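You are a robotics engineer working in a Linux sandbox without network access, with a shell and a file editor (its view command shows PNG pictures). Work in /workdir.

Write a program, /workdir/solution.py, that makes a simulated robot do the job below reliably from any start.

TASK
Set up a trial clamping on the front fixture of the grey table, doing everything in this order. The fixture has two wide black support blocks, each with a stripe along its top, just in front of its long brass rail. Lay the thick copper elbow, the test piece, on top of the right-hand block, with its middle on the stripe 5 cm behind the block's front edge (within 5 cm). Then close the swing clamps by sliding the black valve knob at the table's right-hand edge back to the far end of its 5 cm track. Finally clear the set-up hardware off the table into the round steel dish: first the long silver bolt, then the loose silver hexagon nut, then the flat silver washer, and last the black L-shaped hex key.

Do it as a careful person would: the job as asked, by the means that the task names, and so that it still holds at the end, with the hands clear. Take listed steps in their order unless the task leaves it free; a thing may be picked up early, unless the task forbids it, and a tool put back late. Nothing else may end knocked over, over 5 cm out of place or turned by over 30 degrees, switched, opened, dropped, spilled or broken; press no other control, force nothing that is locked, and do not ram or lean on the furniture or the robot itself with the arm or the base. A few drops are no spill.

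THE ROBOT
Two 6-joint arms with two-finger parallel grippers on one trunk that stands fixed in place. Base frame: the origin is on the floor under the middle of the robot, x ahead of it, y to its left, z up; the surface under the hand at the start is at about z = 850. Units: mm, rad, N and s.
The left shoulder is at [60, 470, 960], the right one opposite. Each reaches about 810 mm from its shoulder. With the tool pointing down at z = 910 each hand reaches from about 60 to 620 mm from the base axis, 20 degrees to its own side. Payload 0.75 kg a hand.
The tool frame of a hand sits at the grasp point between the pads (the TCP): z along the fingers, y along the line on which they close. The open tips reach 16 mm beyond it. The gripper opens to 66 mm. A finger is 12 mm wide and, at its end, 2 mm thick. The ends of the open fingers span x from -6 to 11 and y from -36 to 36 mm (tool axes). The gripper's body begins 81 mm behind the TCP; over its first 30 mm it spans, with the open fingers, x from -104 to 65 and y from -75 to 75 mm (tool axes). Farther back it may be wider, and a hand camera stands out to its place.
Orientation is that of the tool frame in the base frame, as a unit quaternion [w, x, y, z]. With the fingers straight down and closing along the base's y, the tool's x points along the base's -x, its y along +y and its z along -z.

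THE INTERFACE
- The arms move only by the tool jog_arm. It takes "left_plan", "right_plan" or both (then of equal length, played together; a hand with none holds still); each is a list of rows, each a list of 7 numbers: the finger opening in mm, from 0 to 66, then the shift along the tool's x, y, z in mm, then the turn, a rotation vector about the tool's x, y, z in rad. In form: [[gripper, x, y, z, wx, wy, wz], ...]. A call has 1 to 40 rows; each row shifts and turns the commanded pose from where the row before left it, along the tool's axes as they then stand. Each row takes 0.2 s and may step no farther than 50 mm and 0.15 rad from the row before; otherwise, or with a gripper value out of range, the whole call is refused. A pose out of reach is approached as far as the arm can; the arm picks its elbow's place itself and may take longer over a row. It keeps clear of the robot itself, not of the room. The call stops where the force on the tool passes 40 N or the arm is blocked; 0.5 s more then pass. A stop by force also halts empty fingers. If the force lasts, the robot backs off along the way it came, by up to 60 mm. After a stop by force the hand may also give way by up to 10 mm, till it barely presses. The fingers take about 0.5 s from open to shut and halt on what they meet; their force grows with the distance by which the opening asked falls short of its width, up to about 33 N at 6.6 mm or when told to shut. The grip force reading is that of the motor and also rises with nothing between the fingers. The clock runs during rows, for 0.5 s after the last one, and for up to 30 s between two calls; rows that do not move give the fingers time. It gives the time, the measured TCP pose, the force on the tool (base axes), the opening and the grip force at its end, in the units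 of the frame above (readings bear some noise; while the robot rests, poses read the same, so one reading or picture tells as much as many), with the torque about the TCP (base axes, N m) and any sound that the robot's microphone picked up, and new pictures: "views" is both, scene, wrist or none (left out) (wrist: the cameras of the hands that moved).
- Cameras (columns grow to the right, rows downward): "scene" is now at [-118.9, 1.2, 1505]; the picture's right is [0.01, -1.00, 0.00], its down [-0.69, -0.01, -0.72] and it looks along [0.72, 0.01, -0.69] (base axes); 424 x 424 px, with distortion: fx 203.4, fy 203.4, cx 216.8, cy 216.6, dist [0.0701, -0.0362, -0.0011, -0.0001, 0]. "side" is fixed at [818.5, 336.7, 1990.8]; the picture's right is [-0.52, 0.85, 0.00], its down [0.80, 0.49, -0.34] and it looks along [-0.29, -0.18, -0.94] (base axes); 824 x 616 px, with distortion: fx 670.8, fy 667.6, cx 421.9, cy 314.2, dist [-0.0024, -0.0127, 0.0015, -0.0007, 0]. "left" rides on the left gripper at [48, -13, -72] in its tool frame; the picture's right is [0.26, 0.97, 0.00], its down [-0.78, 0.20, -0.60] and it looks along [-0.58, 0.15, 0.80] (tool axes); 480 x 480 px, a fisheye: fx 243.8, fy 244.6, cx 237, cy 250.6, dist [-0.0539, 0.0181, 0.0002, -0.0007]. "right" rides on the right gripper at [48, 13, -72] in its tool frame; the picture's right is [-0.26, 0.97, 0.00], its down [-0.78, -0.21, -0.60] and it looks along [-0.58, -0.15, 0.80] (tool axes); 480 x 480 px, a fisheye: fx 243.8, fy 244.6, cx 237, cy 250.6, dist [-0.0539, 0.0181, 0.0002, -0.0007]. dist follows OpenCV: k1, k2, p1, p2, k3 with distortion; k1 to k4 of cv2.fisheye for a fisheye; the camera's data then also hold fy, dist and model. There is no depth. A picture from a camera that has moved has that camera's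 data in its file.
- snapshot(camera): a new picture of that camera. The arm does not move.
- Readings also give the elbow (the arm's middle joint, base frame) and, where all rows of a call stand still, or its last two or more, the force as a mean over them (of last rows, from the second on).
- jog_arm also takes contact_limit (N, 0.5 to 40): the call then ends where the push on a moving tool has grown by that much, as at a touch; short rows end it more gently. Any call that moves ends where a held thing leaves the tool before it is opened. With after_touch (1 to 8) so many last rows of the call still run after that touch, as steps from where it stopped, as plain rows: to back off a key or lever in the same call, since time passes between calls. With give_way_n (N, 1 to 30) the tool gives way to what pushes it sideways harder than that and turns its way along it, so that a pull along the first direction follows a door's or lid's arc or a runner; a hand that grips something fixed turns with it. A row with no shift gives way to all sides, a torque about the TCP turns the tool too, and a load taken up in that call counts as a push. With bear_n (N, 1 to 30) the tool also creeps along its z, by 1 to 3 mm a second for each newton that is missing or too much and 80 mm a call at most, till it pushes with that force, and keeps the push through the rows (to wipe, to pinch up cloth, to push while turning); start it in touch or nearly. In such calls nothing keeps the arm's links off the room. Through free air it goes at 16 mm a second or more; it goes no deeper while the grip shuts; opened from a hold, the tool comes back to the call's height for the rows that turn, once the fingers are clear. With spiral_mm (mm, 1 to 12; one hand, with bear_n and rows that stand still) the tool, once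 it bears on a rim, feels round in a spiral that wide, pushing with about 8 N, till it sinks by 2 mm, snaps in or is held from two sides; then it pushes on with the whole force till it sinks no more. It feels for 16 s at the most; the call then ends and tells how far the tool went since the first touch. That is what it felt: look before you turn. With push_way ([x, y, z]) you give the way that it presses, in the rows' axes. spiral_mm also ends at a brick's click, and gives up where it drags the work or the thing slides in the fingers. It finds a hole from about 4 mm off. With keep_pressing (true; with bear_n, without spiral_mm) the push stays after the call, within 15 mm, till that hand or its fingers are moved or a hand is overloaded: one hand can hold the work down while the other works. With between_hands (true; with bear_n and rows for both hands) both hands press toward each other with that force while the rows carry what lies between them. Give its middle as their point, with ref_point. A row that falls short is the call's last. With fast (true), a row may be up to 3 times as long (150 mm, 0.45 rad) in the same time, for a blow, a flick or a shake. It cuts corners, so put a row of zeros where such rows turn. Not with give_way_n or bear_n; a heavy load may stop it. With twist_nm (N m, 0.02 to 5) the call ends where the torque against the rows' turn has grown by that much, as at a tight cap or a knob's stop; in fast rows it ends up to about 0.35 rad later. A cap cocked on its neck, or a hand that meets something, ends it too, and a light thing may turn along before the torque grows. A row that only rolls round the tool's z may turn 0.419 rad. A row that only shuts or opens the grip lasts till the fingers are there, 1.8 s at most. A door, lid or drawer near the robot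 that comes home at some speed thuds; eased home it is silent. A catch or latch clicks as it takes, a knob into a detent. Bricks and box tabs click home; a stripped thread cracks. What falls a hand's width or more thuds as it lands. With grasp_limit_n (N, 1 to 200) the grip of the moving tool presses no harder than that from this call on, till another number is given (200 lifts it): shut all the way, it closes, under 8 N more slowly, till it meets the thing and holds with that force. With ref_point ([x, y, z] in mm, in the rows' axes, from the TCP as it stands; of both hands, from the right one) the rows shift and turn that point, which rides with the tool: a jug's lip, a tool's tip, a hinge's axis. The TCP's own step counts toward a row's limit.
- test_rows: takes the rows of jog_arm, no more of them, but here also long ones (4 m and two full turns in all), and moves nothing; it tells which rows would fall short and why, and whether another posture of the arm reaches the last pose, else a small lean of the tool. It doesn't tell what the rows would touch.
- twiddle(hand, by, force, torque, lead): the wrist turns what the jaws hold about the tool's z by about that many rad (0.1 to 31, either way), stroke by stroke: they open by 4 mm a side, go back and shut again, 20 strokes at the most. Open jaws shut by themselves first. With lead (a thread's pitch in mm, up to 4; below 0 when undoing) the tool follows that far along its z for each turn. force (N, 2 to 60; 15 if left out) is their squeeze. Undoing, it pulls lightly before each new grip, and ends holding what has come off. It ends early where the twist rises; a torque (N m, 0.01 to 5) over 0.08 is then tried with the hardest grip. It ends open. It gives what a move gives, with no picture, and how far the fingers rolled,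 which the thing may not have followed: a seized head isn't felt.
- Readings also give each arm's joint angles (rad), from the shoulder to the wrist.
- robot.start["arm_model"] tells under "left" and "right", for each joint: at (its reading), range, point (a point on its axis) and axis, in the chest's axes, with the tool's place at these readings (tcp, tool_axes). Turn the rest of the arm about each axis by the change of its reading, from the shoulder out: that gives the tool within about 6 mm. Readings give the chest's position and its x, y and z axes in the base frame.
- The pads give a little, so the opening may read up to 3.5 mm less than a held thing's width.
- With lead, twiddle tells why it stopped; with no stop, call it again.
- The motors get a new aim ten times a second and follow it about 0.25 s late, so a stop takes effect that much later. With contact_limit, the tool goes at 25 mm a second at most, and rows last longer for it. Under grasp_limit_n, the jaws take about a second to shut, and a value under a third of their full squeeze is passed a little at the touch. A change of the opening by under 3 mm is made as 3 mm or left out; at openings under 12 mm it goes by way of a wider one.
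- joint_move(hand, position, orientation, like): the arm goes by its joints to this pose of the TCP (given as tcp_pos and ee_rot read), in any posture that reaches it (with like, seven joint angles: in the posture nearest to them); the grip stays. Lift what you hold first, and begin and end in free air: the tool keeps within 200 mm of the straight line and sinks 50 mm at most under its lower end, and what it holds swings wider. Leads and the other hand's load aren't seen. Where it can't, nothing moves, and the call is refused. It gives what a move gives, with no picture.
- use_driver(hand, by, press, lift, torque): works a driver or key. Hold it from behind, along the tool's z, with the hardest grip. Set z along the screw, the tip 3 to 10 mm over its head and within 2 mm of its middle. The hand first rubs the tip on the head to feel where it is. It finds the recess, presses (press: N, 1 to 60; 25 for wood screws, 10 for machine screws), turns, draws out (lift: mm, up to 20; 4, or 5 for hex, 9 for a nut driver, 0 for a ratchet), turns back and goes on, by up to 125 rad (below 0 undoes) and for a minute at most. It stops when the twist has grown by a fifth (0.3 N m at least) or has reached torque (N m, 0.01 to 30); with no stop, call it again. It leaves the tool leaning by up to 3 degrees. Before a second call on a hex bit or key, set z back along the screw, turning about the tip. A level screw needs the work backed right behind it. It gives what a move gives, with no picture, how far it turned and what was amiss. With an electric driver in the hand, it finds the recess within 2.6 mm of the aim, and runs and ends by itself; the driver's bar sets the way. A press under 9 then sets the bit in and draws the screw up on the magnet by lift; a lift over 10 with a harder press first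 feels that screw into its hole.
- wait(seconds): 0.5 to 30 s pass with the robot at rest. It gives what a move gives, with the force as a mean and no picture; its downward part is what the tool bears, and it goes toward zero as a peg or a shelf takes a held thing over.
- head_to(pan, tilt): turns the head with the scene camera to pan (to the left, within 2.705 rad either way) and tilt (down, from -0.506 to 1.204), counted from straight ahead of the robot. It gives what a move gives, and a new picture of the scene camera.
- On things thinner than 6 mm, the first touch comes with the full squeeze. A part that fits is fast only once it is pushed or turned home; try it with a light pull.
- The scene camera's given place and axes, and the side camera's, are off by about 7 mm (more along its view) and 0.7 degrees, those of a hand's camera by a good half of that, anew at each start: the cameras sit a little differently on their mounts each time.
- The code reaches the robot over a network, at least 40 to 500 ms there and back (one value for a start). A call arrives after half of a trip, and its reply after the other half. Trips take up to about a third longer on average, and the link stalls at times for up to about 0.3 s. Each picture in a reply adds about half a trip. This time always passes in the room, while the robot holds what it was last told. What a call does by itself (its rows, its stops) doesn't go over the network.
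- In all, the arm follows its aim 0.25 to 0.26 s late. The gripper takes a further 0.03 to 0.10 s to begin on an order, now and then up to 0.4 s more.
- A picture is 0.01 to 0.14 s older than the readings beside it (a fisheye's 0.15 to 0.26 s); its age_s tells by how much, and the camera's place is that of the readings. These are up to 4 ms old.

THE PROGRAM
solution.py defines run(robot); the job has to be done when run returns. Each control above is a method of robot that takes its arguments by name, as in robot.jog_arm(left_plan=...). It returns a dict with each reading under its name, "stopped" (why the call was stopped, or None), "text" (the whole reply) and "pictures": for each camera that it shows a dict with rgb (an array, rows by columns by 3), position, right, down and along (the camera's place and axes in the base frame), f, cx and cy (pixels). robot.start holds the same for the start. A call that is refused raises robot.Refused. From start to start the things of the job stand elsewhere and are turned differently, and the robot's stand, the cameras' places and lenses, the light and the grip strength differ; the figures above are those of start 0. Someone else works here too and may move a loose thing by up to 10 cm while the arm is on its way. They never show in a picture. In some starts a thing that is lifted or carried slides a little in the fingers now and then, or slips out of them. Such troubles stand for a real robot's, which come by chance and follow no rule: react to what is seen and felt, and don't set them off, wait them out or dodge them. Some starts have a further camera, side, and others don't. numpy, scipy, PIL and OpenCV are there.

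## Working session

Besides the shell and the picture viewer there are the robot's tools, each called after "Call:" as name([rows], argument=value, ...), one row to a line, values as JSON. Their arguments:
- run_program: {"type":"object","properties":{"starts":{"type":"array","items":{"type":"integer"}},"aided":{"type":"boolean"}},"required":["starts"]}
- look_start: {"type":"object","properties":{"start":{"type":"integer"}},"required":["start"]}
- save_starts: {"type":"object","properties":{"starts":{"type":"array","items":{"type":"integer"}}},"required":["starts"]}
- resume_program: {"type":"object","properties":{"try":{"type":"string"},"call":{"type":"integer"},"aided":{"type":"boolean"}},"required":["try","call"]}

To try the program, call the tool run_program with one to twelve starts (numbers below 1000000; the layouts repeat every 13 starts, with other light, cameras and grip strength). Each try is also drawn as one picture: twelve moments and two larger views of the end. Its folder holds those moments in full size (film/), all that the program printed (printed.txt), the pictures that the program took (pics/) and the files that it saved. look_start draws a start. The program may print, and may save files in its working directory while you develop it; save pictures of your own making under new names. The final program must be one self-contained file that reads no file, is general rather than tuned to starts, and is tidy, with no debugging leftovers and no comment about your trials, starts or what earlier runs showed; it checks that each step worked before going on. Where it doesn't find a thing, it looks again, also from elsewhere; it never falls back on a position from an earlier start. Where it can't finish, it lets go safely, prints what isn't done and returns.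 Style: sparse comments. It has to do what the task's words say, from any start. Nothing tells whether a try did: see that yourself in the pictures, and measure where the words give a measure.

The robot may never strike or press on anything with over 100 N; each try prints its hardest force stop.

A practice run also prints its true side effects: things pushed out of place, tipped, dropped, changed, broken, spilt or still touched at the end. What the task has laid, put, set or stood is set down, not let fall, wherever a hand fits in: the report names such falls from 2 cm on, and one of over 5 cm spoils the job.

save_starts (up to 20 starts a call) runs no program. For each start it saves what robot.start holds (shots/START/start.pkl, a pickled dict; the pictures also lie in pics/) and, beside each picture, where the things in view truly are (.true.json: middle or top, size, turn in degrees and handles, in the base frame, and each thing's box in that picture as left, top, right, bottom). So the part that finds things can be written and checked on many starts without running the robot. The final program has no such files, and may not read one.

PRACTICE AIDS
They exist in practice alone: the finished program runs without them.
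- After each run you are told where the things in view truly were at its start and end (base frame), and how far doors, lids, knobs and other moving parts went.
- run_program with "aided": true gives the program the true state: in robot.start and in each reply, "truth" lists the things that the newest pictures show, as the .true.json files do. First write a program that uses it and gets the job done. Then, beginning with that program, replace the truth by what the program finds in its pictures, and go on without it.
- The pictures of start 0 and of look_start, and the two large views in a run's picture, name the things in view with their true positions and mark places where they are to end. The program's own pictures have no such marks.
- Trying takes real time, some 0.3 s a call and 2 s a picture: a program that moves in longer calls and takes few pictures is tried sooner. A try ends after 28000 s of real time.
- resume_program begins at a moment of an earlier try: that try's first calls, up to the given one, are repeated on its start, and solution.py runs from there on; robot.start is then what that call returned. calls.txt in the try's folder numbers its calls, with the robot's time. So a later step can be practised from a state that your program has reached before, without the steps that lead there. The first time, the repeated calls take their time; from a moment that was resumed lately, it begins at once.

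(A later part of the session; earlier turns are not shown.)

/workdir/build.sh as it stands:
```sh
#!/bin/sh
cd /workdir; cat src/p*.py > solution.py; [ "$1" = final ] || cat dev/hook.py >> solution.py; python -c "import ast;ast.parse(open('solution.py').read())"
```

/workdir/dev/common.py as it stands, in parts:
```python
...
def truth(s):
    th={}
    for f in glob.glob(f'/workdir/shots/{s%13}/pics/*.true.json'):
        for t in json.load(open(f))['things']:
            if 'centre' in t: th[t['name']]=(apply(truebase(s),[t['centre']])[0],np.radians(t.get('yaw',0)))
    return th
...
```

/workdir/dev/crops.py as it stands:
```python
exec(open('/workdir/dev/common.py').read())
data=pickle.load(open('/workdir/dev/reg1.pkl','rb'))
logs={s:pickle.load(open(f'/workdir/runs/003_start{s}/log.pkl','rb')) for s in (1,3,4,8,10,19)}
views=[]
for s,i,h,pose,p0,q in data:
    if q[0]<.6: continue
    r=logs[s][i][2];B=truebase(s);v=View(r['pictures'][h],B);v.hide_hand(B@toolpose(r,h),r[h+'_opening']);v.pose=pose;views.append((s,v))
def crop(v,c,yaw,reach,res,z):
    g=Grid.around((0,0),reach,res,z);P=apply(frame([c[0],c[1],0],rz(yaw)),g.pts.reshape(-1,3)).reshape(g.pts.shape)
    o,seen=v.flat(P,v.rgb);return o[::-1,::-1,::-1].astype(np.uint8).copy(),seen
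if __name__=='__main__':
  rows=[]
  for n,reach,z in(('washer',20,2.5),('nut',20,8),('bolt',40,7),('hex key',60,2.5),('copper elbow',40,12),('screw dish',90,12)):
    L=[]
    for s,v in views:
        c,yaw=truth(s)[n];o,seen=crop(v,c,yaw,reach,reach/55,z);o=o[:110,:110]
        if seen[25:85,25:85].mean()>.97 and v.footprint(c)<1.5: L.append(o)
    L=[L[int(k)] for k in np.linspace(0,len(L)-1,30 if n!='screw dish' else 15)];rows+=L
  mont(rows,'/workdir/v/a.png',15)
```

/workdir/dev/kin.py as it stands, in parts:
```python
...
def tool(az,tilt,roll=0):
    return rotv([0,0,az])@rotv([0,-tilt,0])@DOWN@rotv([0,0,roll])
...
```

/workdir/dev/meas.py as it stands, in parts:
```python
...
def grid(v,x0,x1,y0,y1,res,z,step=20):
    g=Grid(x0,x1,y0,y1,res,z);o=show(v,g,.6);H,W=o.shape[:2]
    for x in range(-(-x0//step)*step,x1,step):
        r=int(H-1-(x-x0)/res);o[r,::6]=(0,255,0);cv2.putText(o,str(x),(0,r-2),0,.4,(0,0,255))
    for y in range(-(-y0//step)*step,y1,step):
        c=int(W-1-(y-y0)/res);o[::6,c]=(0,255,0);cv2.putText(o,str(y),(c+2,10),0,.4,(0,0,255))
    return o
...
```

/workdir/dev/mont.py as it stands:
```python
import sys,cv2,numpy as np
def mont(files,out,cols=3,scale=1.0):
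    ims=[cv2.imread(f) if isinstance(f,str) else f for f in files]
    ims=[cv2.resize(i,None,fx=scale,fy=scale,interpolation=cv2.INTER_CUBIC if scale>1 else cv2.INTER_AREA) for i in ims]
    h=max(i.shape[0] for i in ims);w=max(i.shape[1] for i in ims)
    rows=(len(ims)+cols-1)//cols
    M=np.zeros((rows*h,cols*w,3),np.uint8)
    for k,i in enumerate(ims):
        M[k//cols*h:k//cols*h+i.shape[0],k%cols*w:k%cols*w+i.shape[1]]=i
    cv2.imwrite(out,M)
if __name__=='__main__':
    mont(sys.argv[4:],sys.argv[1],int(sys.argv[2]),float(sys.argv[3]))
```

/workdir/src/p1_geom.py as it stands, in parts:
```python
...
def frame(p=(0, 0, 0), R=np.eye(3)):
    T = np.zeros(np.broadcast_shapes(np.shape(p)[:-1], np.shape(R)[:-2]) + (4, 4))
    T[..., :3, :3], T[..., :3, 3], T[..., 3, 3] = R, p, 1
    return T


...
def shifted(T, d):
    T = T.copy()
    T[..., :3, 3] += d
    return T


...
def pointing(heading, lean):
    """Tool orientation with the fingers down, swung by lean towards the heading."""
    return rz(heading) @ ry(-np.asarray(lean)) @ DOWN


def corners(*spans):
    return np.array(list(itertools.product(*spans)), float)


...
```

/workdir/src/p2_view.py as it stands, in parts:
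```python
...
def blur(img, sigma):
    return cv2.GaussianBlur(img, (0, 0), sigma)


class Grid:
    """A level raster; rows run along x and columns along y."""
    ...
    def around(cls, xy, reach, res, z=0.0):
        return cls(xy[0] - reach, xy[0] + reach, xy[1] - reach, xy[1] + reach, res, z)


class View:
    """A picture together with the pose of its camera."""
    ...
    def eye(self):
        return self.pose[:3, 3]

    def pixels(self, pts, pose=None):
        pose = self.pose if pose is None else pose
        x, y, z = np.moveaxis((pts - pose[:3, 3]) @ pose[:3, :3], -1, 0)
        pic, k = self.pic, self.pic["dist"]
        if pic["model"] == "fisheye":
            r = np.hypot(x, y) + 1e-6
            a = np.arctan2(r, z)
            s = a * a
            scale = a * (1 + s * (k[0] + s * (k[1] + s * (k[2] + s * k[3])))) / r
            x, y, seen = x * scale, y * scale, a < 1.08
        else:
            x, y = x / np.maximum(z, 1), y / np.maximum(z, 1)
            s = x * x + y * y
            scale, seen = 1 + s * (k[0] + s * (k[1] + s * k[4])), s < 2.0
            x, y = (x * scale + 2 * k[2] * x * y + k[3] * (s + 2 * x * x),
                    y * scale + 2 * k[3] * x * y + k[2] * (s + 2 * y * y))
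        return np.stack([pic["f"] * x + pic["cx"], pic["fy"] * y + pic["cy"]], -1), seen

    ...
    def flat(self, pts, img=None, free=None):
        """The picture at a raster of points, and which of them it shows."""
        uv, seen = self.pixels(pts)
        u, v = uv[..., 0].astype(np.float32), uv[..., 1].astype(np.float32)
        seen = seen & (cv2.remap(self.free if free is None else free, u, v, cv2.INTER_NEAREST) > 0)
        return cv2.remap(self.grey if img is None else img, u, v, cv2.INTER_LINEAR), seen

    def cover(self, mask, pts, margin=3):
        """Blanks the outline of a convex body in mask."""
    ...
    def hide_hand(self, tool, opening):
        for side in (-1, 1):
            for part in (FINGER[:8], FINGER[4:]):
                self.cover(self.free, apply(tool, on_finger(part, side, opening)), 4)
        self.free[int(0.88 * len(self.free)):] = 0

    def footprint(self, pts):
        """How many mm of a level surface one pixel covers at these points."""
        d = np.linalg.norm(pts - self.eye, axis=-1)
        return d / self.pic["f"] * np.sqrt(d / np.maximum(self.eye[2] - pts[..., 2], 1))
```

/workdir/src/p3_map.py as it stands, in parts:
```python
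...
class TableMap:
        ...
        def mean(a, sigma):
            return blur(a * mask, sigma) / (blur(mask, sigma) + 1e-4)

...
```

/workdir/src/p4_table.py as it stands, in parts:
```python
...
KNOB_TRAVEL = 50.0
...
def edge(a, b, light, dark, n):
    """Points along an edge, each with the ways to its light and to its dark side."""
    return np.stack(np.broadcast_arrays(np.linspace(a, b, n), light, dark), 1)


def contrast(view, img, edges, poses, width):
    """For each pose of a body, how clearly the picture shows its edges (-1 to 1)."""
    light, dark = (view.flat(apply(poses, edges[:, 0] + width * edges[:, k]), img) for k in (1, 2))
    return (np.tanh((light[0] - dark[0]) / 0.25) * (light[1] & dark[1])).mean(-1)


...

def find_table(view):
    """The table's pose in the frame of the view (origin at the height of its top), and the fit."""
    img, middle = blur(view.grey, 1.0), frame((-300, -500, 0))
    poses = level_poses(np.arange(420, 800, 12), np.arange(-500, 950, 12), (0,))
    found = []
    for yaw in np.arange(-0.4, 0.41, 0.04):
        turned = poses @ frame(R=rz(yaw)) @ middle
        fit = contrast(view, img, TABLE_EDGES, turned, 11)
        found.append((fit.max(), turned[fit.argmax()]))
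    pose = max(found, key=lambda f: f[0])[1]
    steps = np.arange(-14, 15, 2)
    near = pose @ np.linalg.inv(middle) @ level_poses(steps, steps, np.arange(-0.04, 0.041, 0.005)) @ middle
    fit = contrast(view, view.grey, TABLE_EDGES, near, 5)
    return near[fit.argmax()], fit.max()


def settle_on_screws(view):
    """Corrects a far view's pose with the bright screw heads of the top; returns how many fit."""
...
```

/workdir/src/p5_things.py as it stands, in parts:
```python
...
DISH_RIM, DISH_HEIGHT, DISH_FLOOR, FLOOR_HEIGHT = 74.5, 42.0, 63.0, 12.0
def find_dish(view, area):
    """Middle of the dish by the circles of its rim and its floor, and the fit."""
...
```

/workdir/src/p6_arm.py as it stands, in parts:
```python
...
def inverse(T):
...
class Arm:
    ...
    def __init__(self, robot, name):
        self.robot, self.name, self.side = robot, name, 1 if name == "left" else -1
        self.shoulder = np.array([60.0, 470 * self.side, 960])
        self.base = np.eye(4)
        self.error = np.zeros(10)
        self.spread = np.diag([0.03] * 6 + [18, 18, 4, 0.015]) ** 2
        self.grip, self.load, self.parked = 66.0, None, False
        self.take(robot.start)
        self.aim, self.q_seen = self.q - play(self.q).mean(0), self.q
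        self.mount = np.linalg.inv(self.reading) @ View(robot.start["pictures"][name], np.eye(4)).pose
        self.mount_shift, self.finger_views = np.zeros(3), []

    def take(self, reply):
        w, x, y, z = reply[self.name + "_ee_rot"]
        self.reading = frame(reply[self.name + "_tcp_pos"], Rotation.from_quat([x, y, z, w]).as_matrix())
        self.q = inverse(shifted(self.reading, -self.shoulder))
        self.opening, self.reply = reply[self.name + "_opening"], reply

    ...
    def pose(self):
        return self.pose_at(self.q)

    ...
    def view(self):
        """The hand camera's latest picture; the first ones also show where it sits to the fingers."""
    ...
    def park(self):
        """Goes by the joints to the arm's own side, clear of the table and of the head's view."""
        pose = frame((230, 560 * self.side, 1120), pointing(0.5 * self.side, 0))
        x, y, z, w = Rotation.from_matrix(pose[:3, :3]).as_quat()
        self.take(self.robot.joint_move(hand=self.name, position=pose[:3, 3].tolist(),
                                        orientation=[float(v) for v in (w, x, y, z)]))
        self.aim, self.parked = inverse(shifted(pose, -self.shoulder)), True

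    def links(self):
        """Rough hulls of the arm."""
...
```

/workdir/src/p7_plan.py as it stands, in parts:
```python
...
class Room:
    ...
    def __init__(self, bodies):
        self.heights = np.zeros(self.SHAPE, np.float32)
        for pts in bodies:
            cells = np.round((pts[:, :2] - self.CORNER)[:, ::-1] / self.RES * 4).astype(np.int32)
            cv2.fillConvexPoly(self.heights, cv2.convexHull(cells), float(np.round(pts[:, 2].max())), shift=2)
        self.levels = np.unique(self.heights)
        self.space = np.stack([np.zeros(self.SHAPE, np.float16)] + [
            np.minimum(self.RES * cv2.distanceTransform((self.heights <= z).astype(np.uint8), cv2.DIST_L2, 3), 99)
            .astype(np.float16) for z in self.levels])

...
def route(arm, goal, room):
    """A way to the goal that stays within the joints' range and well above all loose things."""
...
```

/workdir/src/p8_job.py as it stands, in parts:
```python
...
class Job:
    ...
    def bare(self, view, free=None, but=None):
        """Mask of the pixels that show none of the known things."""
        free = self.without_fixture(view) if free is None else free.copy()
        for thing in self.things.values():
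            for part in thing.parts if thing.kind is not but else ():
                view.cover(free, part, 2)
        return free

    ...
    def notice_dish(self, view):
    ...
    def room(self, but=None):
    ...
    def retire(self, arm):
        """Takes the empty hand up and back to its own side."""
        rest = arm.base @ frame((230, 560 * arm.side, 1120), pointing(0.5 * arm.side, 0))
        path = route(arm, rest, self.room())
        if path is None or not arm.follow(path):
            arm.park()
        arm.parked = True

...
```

```bash
cd /workdir; python - <<'E'
s=open('src/p2_view.py').read()
s=s.replace('''            x, y = x / np.maximum(z, 1), y / np.maximum(z, 1)
            s = x * x + y * y
            scale, seen = 1 + s * (k[0] + s * (k[1] + s * k[4])), s < 2.0
''','''            z = np.maximum(z, np.hypot(x, y) / 1.6)
            x, y = x / z, y / z
            s = x * x + y * y
            scale, seen = 1 + s * (k[0] + s * (k[1] + s * k[4])), s < 2.0
''')
open('src/p2_view.py','w').write(s)
E
cat > dev/t_b.py <<'E'
exec(open('/workdir/dev/common.py').read())
L=[]
for s,p in pickle.load(open('dev/scenes.pkl','rb')):
    class R: start=pickle.load(open(f'/workdir/shots/{s}/start.pkl','rb'))
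    j=Job(R);level=frame(-850*Z);T,fit=find_table(View(p,level));B=np.linalg.inv(T)@level;v=View(p,B)
    for a in j.arms:
        a.base=B;a.q=inverse(shifted(frame((230,560*a.side,1120),pointing(.5*a.side,0)),-a.shoulder))
        for l in a.links(): v.cover(v.free,l,1)
    print(s,fit,settle_on_screws(v),j.notice_dish(v),j.dish,truth(s)['screw dish'][0])
    L.append((v.rgb[...,::-1]*(.5+.5*j.bare(v)[...,None])).astype(np.uint8))
mont(L,'v/a.png',3)
E
python dev/t_b.py
```

```text
1 0.9144674 10 True [185. 211.] [180.1 211.6  21. ]
3 0.6435173 5 True [ 61. 362.] [ 61.1 355.6  21. ]
4 0.8551146 10 True [175. 273.] [171.1 272.6  21. ]
8 0.83046085 11 True [ 99. 441.] [ 97.1 439.6  21. ]
10 0.5223696 11 True [ 97. 276.] [ 93.1 277.6  21. ]
19 0.9471149 10 True [114. 386.] [110.1 383.6  21. ]
```

View /workdir/v/a.png

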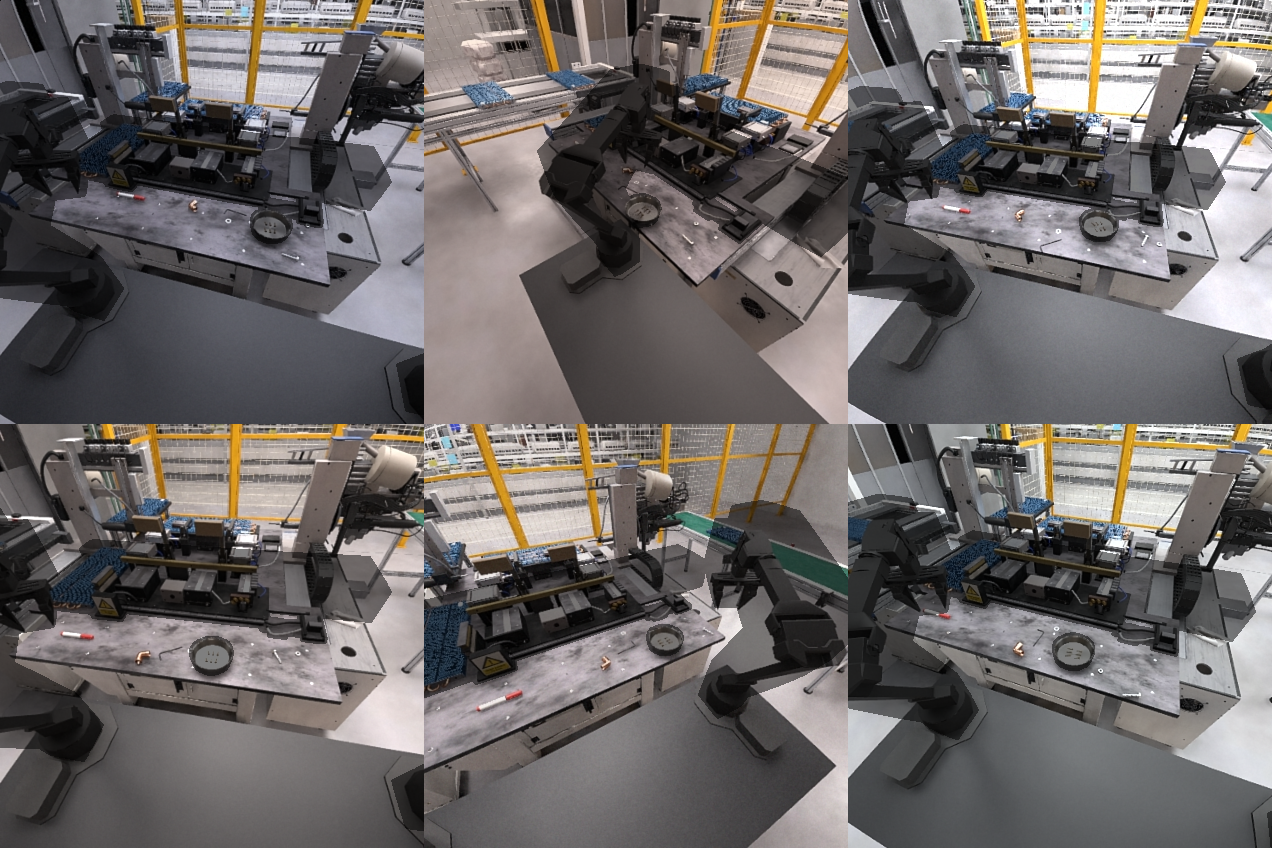

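```bash
cd /workdir; python - <<'E'
s=open('src/p6_arm.py').read()
s=s.replace("""        pose = frame((230, 560 * self.side, 1120), pointing(0.5 * self.side, 0))
        x, y, z, w = Rotation.from_matrix(pose[:3, :3]).as_quat()
        self.take(self.robot.joint_move(hand=self.name, position=pose[:3, 3].tolist(),
                                        orientation=[float(v) for v in (w, x, y, z)]))
        self.aim, self.parked = inverse(shifted(pose, -self.shoulder)), True
""","""        x, y, z, w = Rotation.from_matrix(self.rest[:3, :3]).as_quat()
        self.take(self.robot.joint_move(hand=self.name, position=self.rest[:3, 3].tolist(),
                                        orientation=[float(v) for v in (w, x, y, z)]))
        self.aim, self.parked = inverse(shifted(self.rest, -self.shoulder)), True
""").replace("""        self.base = np.eye(4)
""","""        self.rest = frame((135, 650 * self.side, 1130), pointing(1.2 * self.side, 0))
        self.base = np.eye(4)
""")
open('src/p6_arm.py','w').write(s)
s=open('src/p8_job.py').read()
s=s.replace("""        rest = arm.base @ frame((230, 560 * arm.side, 1120), pointing(0.5 * arm.side, 0))
        path = route(arm, rest, self.room())""","""        path = route(arm, arm.base @ arm.rest, self.room())""")
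open('src/p8_job.py','w').write(s)
s=open('src/p7_plan.py').read()
s=s.replace("np.minimum(self.RES * cv2.distanceTransform((self.heights <= z).astype(np.uint8), cv2.DIST_L2, 3), 99)","(self.RES * np.minimum(cv2.distanceTransform((self.heights <= z).astype(np.uint8), cv2.DIST_L2, 3), 60))")
open('src/p7_plan.py','w').write(s)
E
./build.sh
```

```text
(no output)
```

Call:
run_program(starts=[0])

```text
start 0: the program ran to its end; ended at 250 s after 89 calls; force stops 1, the hardest at 40 N; side effects: none; picture: runs/007_start0/film.png
truly, at the start (base frame, mm): copper elbow middle [339.0, 358.0, 862.0], turned 177.0 degrees; front fixture top [745.0, 355.0, 940.0], turned -90.0 degrees; clamp slide valve middle [599.0, -248.0, 884.0], slid to 0.0 (shut 0.0, open 50.0); bolt middle [333.0, -216.0, 859.0], turned -52.0 degrees; screw dish middle [406.0, 55.0, 871.0], turned 6.0 degrees; nut middle [483.0, -70.0, 854.0], turned 89.0 degrees; washer middle [344.0, 180.0, 851.0], turned 143.0 degrees; hex key middle [429.0, 214.0, 852.0], turned -163.0 degrees; screw middle [388.0, 71.0, 867.0], turned 22.0 degrees; screw middle [390.0, 53.0, 867.0], turned 14.0 degrees; screw middle [393.0, 36.0, 867.0], turned 6.0 degrees; screw middle [424.0, 75.0, 867.0], turned 26.0 degrees; screw middle [425.0, 57.0, 867.0], turned 18.0 degrees; screw middle [428.0, 39.0, 867.0], turned 10.0 degrees
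truly, at the end (base frame, mm): copper elbow middle [746.0, 241.0, 952.0], turned 87.0 degrees; front fixture top [745.0, 355.0, 940.0], turned -90.0 degrees; clamp slide valve middle [649.0, -248.0, 884.0], slid to 50.0 (shut 0.0, open 50.0); bolt middle [394.0, 31.0, 872.0], turned -55.0 degrees; screw dish middle [406.0, 55.0, 871.0], turned 6.0 degrees; nut middle [424.0, 49.0, 872.0], turned 60.0 degrees; washer middle [418.0, 86.0, 865.0], turned 144.0 degrees; hex key middle [420.0, 62.0, 866.0], turned -76.0 degrees; marker pen middle [423.0, 706.0, 859.0], turned -90.0 degrees
truly, parts that move: clamp slide valve slides from 0 (shut) to 50 (open) mm: 0 at the start, 0 to 50 on the way, 50 at the end; front inner swing clamp turns from -3 (shut) to 78 (open) degrees: 78 at the start, -3 to 78 on the way, -3 at the end; front outer swing clamp turns from -3 (shut) to 78 (open) degrees: 78 at the start, 78 to 78 on the way, 78 at the end; drive cabinet fan turns from 0 (shut) to 360 (open) degrees: -0 at the start, -0 to -0 on the way, -0 at the end
9.5 -0.2 -0.1] [-21.4, -8.8, -1.3] 
56 [52.3 -0.2 -0.2] [-30.0, -11.7, 1.2] 
  STOP right [329.6  58.5  48.8] stopped in row 3 (right hand): the force on the tool passed its limit at 40 N (the readings are from after the stop); the commanded pose is now the measured one [14.9, 6.8, 2.1]
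62 [52.1  2.  -1.5] [14.9, 6.8, 2.1]  row 3 (right hand): the force on the tool passed its limit at 40 N (the readings are from after the stop); the commanded pose is now the measured one
L5 t95 r at [189.  70. 118.] m0.96/1 dp [-0.  -0.1  0.1] da 0.0  {'n': ([187.1, 235.8], 29, 93)}  
 plan bolt 0.9 ('right', 'lean 11', [0.66, 0.25, 1.94, 0.23, 0.99, -1.77])
L6 t106 r at [36. 89. 72.] m0.91/1 dp [-0.2 -1.7 -1.4] da 0.7  {'b': ([37.9, 89.6], 308, 89)}  
  touch True [ 0.3  0.9 -0.2] ang 0.3
  fingers 0 -> 8.3 at [35.2 93.8 17. ] F [2.4, -0.5, 18.2]
L7 t119 r at [ 96. 340.  90.] m0.86/1 dp [-0.3  1.1  2.4] da 0.4    ('dish', array([110., 359.]))
  fingers 17 -> 17.1 at [ 96.3 340.4  36.8] F [8.0, 9.9, 9.7]
  released bolt [ 94.  339.2  31.4] lean 16
 plan nut 0.6 ('right', 'lean 11', [0.71, 0.84, 0.91, 0.14, 1.28, -0.93])
L8 t133 r at [187. 235.  74.] m0.92/1 dp [ 0.   0.5 -0.2] da 0.1  {'n': ([187.3, 235.5], 29, 93)}  
  touch True [ 0.2 -0.4  0.6] ang 0.4
  fingers 0 -> 15.3 at [186.7 235.7  17.8] F [-14.8, -11.7, 4.8]
L9 t144 r at [130. 342.  89.] m0.91/1 dp [0.2 0.1 0. ] da 0.1    ('dish', array([108., 360.]))
  fingers 24 -> 24.5 at [129.1 343.2  33.5] F [3.3, 5.4, 8.2]
  released nut [128.  343.1  31.1] lean 22
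 plan washer 0.5 ('left', 'lean 0', [-0.8, 0.3, 1.84, -0.01, 0.97, -1.92])
L10 t172 l at [ 51. 489.  73.] m0.90/1 dp [-1.6  0.5 -0.8] da 0.3  {'w': ([47.0, 484.7], 0, 96)}  
  touch True [-0.1  0.1 -0.6] ang 0.3
  fingers 0 -> 22.3 at [ 46.5 487.5  15.2] F [-3.8, 2.7, 12.9]
L11 t185 l at [122. 393.  87.] m0.83/1 dp [-0.3 -0.4  0.8] da 0.1    ('dish', array([108., 361.]))
  fingers 31 -> 31.3 at [123.1 392.6  30. ] F [3.0, -3.3, 7.4]
  released washer [123.  393.3  28. ] lean 0
 plan hex key 2.8 ('left', 'lean 11', [-0.69, 0.31, 1.84, 0.21, 0.86, 2.08])
L12 t213 l at [113. 529.  72.] m0.83/1 dp [ 1.4  0.1 -0.1] da 0.4  {'h': ([131.7, 518.8], 197, 90)}  
  touch True [-0.5 -0.2 -0.4] ang 0.3
  fingers 0 -> 4.7 at [112.4 528.1  15.7] F [-2.3, 2.7, 12.8]
L13 t226 l at [107. 353.  97.] m0.91/1 dp [-1.3  1.1 -0.1] da 0.4    ('dish', array([108., 361.]))
  fingers 14 -> 13.7 at [108.4 351.5  36.2] F [-2.1, 2.0, 2.9]
  released hex key [109.4 351.   39.7] lean 5
cpu 14
```

```bash
cd /workdir; head -c 2200 runs/007_start0/printed.txt
```

```text
L0 t15 r at [ 77. 105. 165.] m0.81/1 dp [ 7.5 15.7  0.8] da 2.8  {'b': ([38.3, 89.3], 308, 88)}  ('dish', array([108., 358.]))
L1 t19 r at [ 64. 280. 166.] m0.92/1 dp [-1.3 -0.1  0.7] da 0.3  {'w': ([47.0, 483.7], 0, 87), 'n': ([187.2, 235.4], 29, 91), 'h': ([131.7, 518.9], 197, 89)}  ('dish', array([109., 362.]))
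L2 t32 l at [ 80. 489. 163.] m0.77/1 dp [10.6 18.9 -0.8] da 3.5  {'w': ([47.5, 484.7], 0, 95), 'h': ([132.5, 519.7], 197, 82), 'c': ([41.1, 664.1], 175, 75)}  ('dish', array([109., 361.]))
 plan copper elbow 0.7 ('left', 'lean 40', [-0.79, 0.29, 2.05, 0.53, 1.3, -2.51])
L3 t40 l at [ 34. 644.  75.] m0.85/1 dp [ 5.4 -0.2 -0.8] da 1.2  {'c': ([39.7, 665.1], 178, 65)}  
  fingers 0 -> 23.6 at [ 28.1 646.8  19.6] F [-0.4, -2.1, 6.4]
  touch True [-0.1 -0.7  1.4] ang 0.4
  fingers 33 -> 32.6 at [433.3 561.7 108.8] F [17.4, -7.5, -1.2]
  released copper elbow [434.6 564.6 110.3] lean 46
L4 t72 r at [189.  72. 121.] m0.90/1 dp [0.6 1.7 0.8] da 0.2  {'n': ([187.4, 235.6], 29, 93)}  
10 [ 9.5 -0.2 -0.1] [-19.6, -9.4, -0.4] 
20 [19.  -0.1  0.1] [-19.6, -9.9, -0.2] 
30 [28.9 -0.2  0. ] [-21.9, -9.3, -1.3] 
40 [39.3 -0.1 -0.1] [-22.1, -9.7, -0.5] 
50 [49.5 -0.2 -0.1] [-21.4, -8.8, -1.3] 
56 [52.3 -0.2 -0.2] [-30.0, -11.7, 1.2] 
  STOP right [329.6  58.5  48.8] stopped in row 3 (right hand): the force on the tool passed its limit at 40 N (the readings are from after the stop); the commanded pose is now the measured one [14.9, 6.8, 2.1]
62 [52.1  2.  -1.5] [14.9, 6.8, 2.1]  row 3 (right hand): the force on the tool passed its limit at 40 N (the readings are from after the stop); the commanded pose is now the measured one
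L5 t95 r at [189.  70. 118.] m0.96/1 dp [-0.  -0.1  0.1] da 0.0  {'n': ([187.1, 235.8], 29, 93)}  
 plan bolt 0.9 ('right', 'lean 11', [0.66, 0.25, 1.94, 0.23, 0.99, -1.77])
L6 t106 r at [36. 89. 72.] m0.91/1 dp [-0.2 -1.7 -1.4] da 0.7  {'b': ([37.9, 89.6], 308, 89)}  
  touch True [ 0.3  0.9 -0.2] ang 0.3
  fingers 0 -> 8.3 at [35.2 93.8 17. ] F [2.4, -0.5, 18.2]
L7 t119 r at [ 96. 340.  90.] m0.86/1 dp [-0.3  1.1  2.4] da 0.4    ('dish', array([110., 359.]))
  fingers 17 -> 17.1 at [ 96.3 340.4  36.8] F [8.0, 9.9, 9.7]
  released bolt [ 94.  339.2
```

View /workdir/runs/007_start0/film.png

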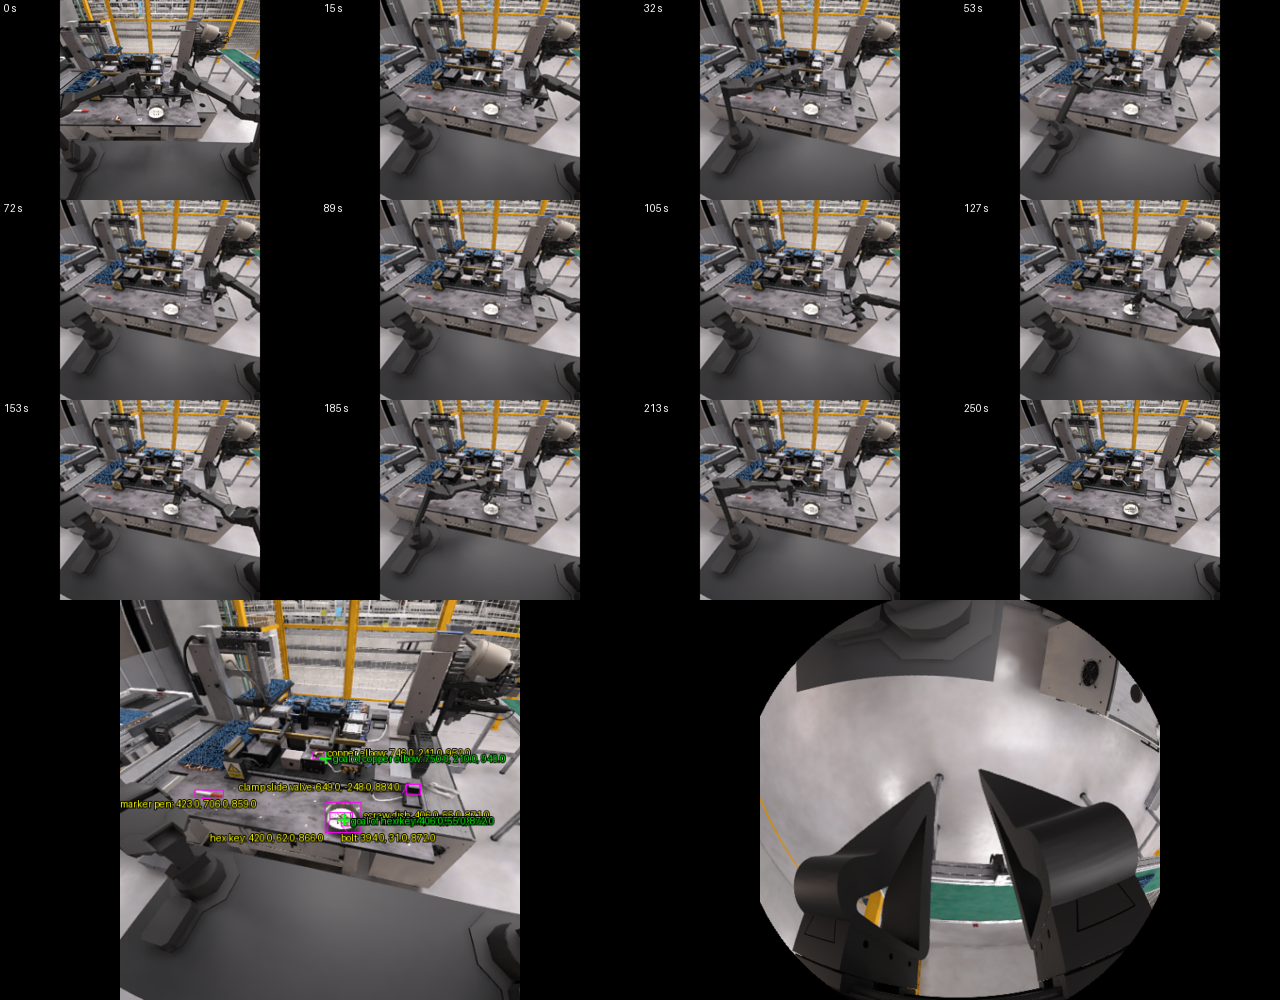

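```bash
cd /workdir; cat > dev/lg.py <<'E'
exec(open('/workdir/dev/common.py').read())
def load(run):
    out=[]
    for e in pickle.load(open(glob.glob(f'/workdir/runs/{run}*/log.pkl')[-1] if '_' not in run else f'/workdir/runs/{run}/log.pkl','rb')):
        v=View(e[1],np.eye(4));v.pose=e[2];v.hide_hand(e[3],e[4]);v.tool=e[3];v.opening=e[4];v.hand=e[5];v.tag=e[0];v.extra=e[6:]
        if e[0]=='look' and out and out[-1].tag=='pic' and np.array_equal(out[-1].rgb,v.rgb): out.pop()
        out.append(v)
    return out
def raw(v,txt=''):
    o=v.rgb[::-1,::-1,::-1].astype(np.uint8).copy();cv2.putText(o,txt,(5,20),0,.7,(0,255,0),2);return o
if __name__=='__main__':
    V=load(sys.argv[1]);print([(i,v.tag[0],v.tool[:3,3].round().astype(int).tolist()) for i,v in enumerate(V)])
    if len(sys.argv)>2: mont([raw(V[int(k)],k) for k in sys.argv[2:]],'/workdir/v/a.png',4,.85)
E
python dev/lg.py 007 3 4 5 6 8 9 11 12 14 15 17 18
```

```text
[(0, 'l', [77, 105, 165]), (1, 'l', [64, 280, 166]), (2, 'l', [80, 489, 163]), (3, 'l', [34, 644, 75]), (4, 'p', [435, 565, 141]), (5, 'l', [189, 72, 121]), (6, 'l', [189, 70, 118]), (7, 'l', [36, 89, 72]), (8, 'l', [96, 340, 90]), (9, 'p', [95, 340, 93]), (10, 'l', [187, 235, 74]), (11, 'l', [130, 342, 89]), (12, 'p', [128, 343, 94]), (13, 'l', [51, 489, 73]), (14, 'l', [122, 393, 87]), (15, 'p', [124, 393, 89]), (16, 'l', [113, 529, 72]), (17, 'l', [107, 353, 97]), (18, 'p', [109, 350, 99])]
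```

View /workdir/v/a.png

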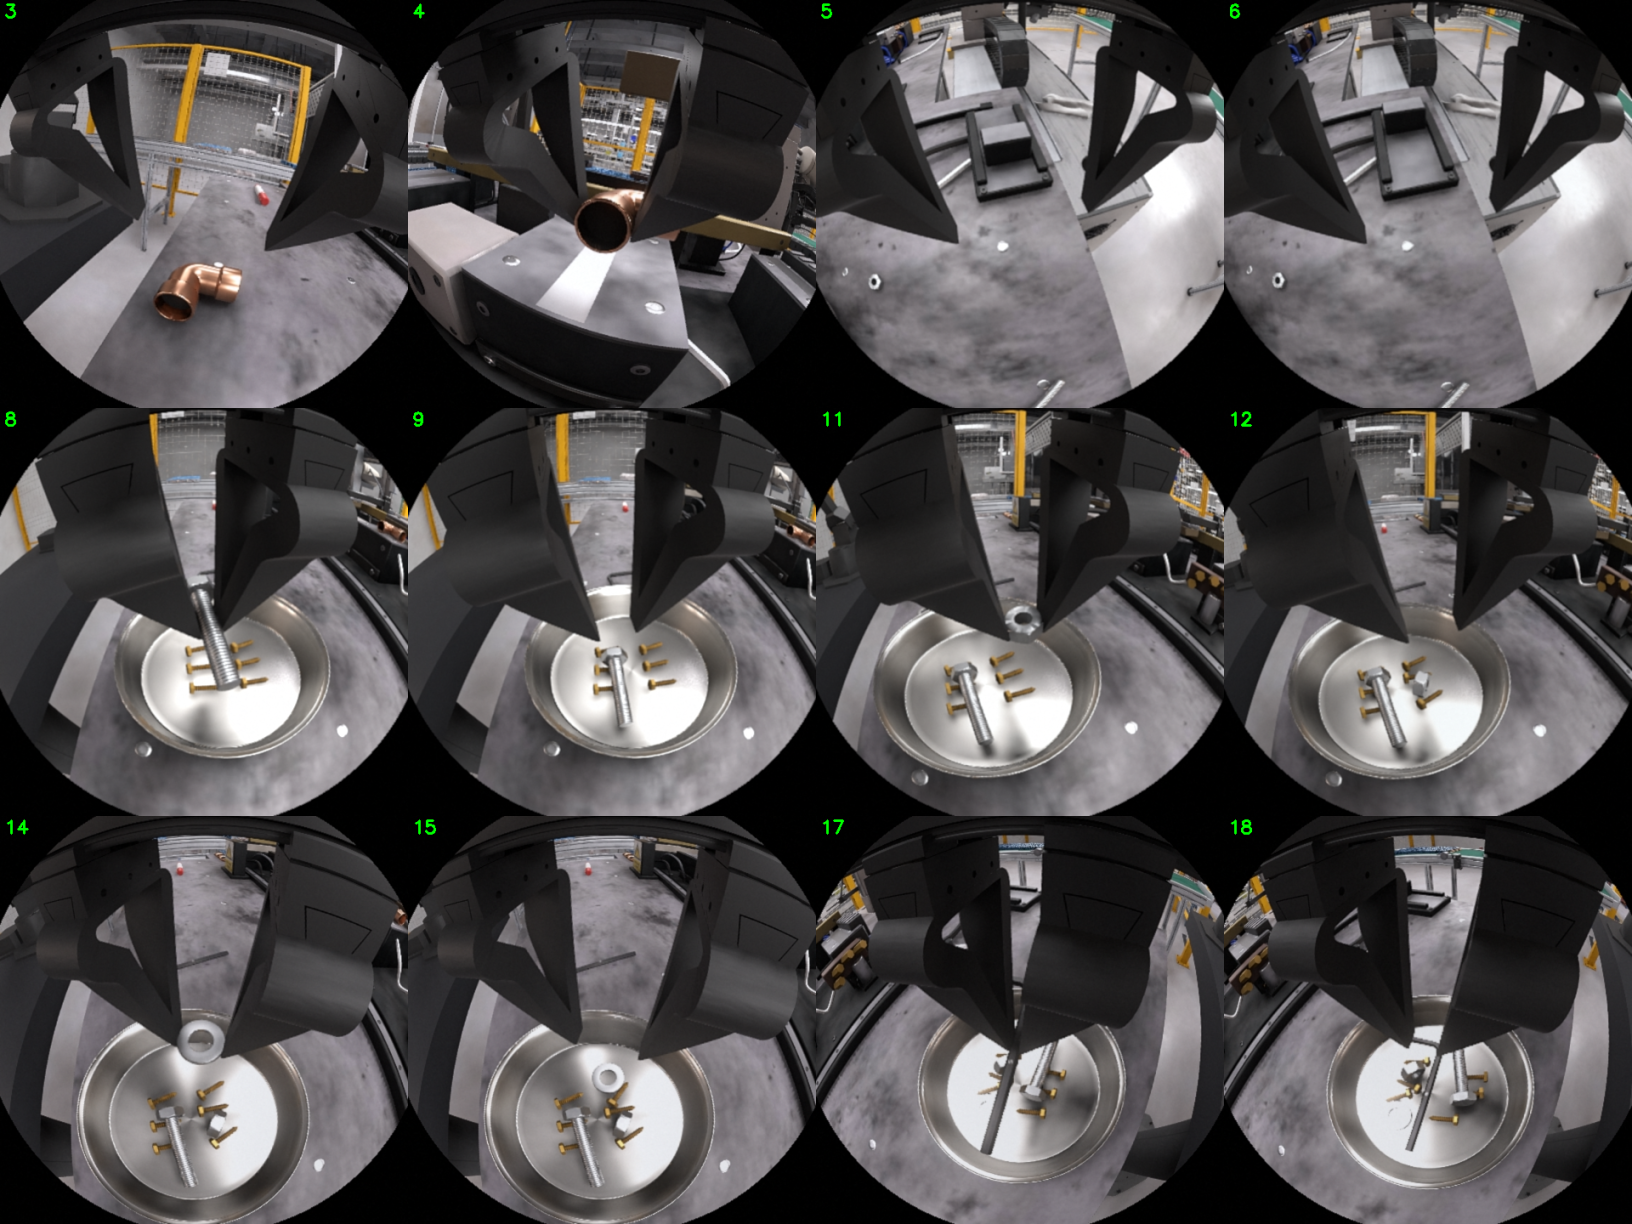

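```bash
cd /workdir; cat > dev/q.py <<'E'
__name__='x';exec(open('/workdir/dev/lg.py').read())
V=load('007')
L=[cv2.resize((255*(raw(V[k])[60:280,120:340]/255)**.7).astype(np.uint8),None,fx=3,fy=3,interpolation=cv2.INTER_CUBIC) for k in (5,6)]
mont(L,'v/a.png',2)
E
python dev/q.py; ls runs/007_start0/film; grep -n "" runs/007_start0/calls.txt | sed -n 18,36p | cut -c1-150
```

```text
00_0s.png
01_15s.png
02_32s.png
03_53s.png
04_72s.png
05_89s.png
06_105s.png
07_127s.png
08_153s.png
09_185s.png
10_213s.png
11_250s.png
18:18 66.8 s jog_arm
19:19 72.2 s jog_arm
20:20 75.5 s jog_arm
21:21 77.3 s jog_arm
22:22 79.3 s jog_arm
23:23 80.9 s jog_arm
24:24 82.6 s jog_arm
25:25 84.2 s jog_arm
26:26 85.9 s jog_arm
27:27 87.3 s jog_arm
28:28 88.6 s jog_arm
29:29 90.1 s jog_arm
30:30 92.0 s jog_arm
31:31 95.1 s jog_arm
32:32 104.7 s jog_arm
33:33 106.0 s jog_arm
34:34 108.3 s jog_arm
35:35 111.4 s jog_arm
36:36 113.0 s jog_arm
```

View /workdir/v/a.png

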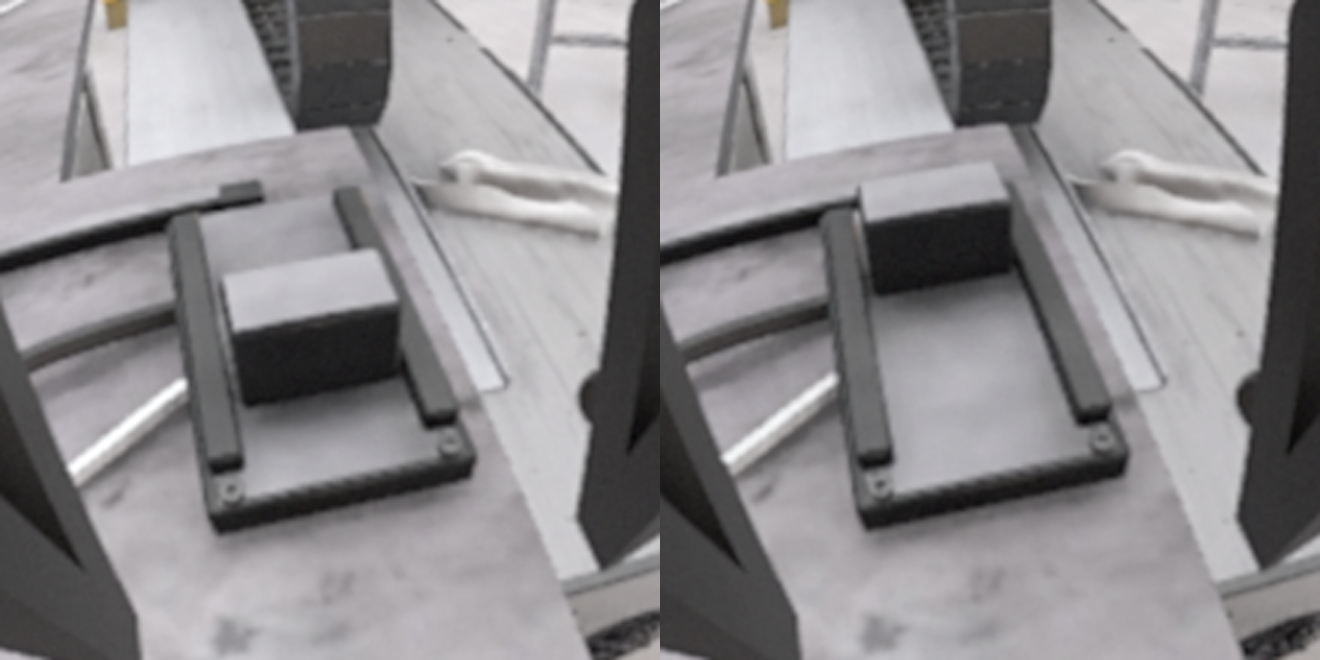

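```bash
cd /workdir; python - <<'E'
s=open('src/p4_table.py').read()
s=s.replace('''def find_table(view):''','''BLOCK_EDGES = np.concatenate([
    edge((406, 510, 90), (406, 620, 90), X, -Z, 16),
    edge((412, 503, 90), (540, 503, 90), Y, -Y, 10),
    edge((410, 552.5, 90), (520, 552.5, 90), Y, -Y, 10),
    edge((410, 577.5, 90), (520, 577.5, 90), -Y, Y, 10)])
KNOB_EDGES = np.concatenate([edge((288, 36, 54), (288, 77, 54), X, -Z, 10),
                             edge((288, 36, 14), (288, 77, 14), -X, Z, 10)])


def find_block(view):
    """How far the block seems shifted from where the view expects it, and the fit."""
    best = np.zeros(3)
    for step, n, width in ((2.0, 10, 3.0), (0.5, 6, 1.0)):
        shifts = best + step * corners(*[np.arange(-n, n + 1)] * 3)
        fit = contrast(view, blur(view.grey, 0.8), BLOCK_EDGES, frame(shifts), width)
        i = np.argmax(fit - np.sum(shifts ** 2, 1) / 8000)
        best = shifts[i]
    return best, fit[i]


def find_knob(view):
    """How far the knob stands from the near end of its track, and the fit."""
    travel = np.arange(-8, KNOB_TRAVEL + 8, 0.5)
    fit = contrast(view, view.grey, KNOB_EDGES, frame(travel[:, None] * X), 2.0)
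    return travel[fit > 0.95 * fit.max() - 0.01].mean(), fit.max()


def find_table(view):''')
open('src/p4_table.py','w').write(s)
s=open('src/p5_things.py').read()
s+='''

def brass_on_floor(view, dish, grid):
    """Which cells of a grid on the dish's floor show brass, and which the view shows at all."""
    pts = grid.pts + np.r_[dish, 0].astype(np.float32)
    r, g, b = np.moveaxis(np.log(view.rgb + 12), -1, 0)
    yellow, seen = view.flat(pts, blur((r + g) / 2 - b, 0.6))
    at_rim = pts + (view.eye - pts) * (DISH_HEIGHT - grid.z) / (view.eye[2] - grid.z)
    seen &= np.linalg.norm(at_rim[..., :2] - dish, axis=-1) < DISH_RIM - 2
    seen &= np.linalg.norm(grid.pts[..., :2], axis=-1) < DISH_FLOOR - 3
    if not seen.any():
        return seen, seen
    yellow = yellow - cv2.medianBlur(np.clip(100 + 200 * yellow, 0, 255).astype(np.uint8), 21) / 200 + 0.5
    return yellow > max(0.07, 0.3 * yellow[seen].max()), seen
'''
open('src/p5_things.py','w').write(s)
E
cat > dev/q.py <<'E'
__name__='x';exec(open('/workdir/dev/lg.py').read())
V=load('007')
print(find_block(V[4]),find_knob(V[5]),find_knob(V[6]))
exec(open('/workdir/dev/crops.py').read())
g=Grid.around((0,0),64,1.,15);L=[]
for s,v in [(0,v) for v in V]+views[::2]:
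    c=truth(s)['screw dish'][0]
    if v.footprint(c)>1.5: continue
    xy,q=find_dish(v,around(c,12))
    b,seen=brass_on_floor(v,xy,g)
    if seen.mean()<.3: continue
    o=v.flat(g.pts+np.r_[xy,0],v.rgb)[0][...,::-1].astype(np.uint8);o[~seen]//=2;o2=o.copy();o2[b&seen]=(255,0,0);L+=[o,o2]
mont(L,'v/a.png',12)
E
python dev/q.py
```

```text
(array([3.5, 9. , 0.5]), np.float32(0.74854213)) (np.float64(2.0), np.float32(0.930575)) (np.float64(51.57692307692308), np.float32(0.89243686))
```

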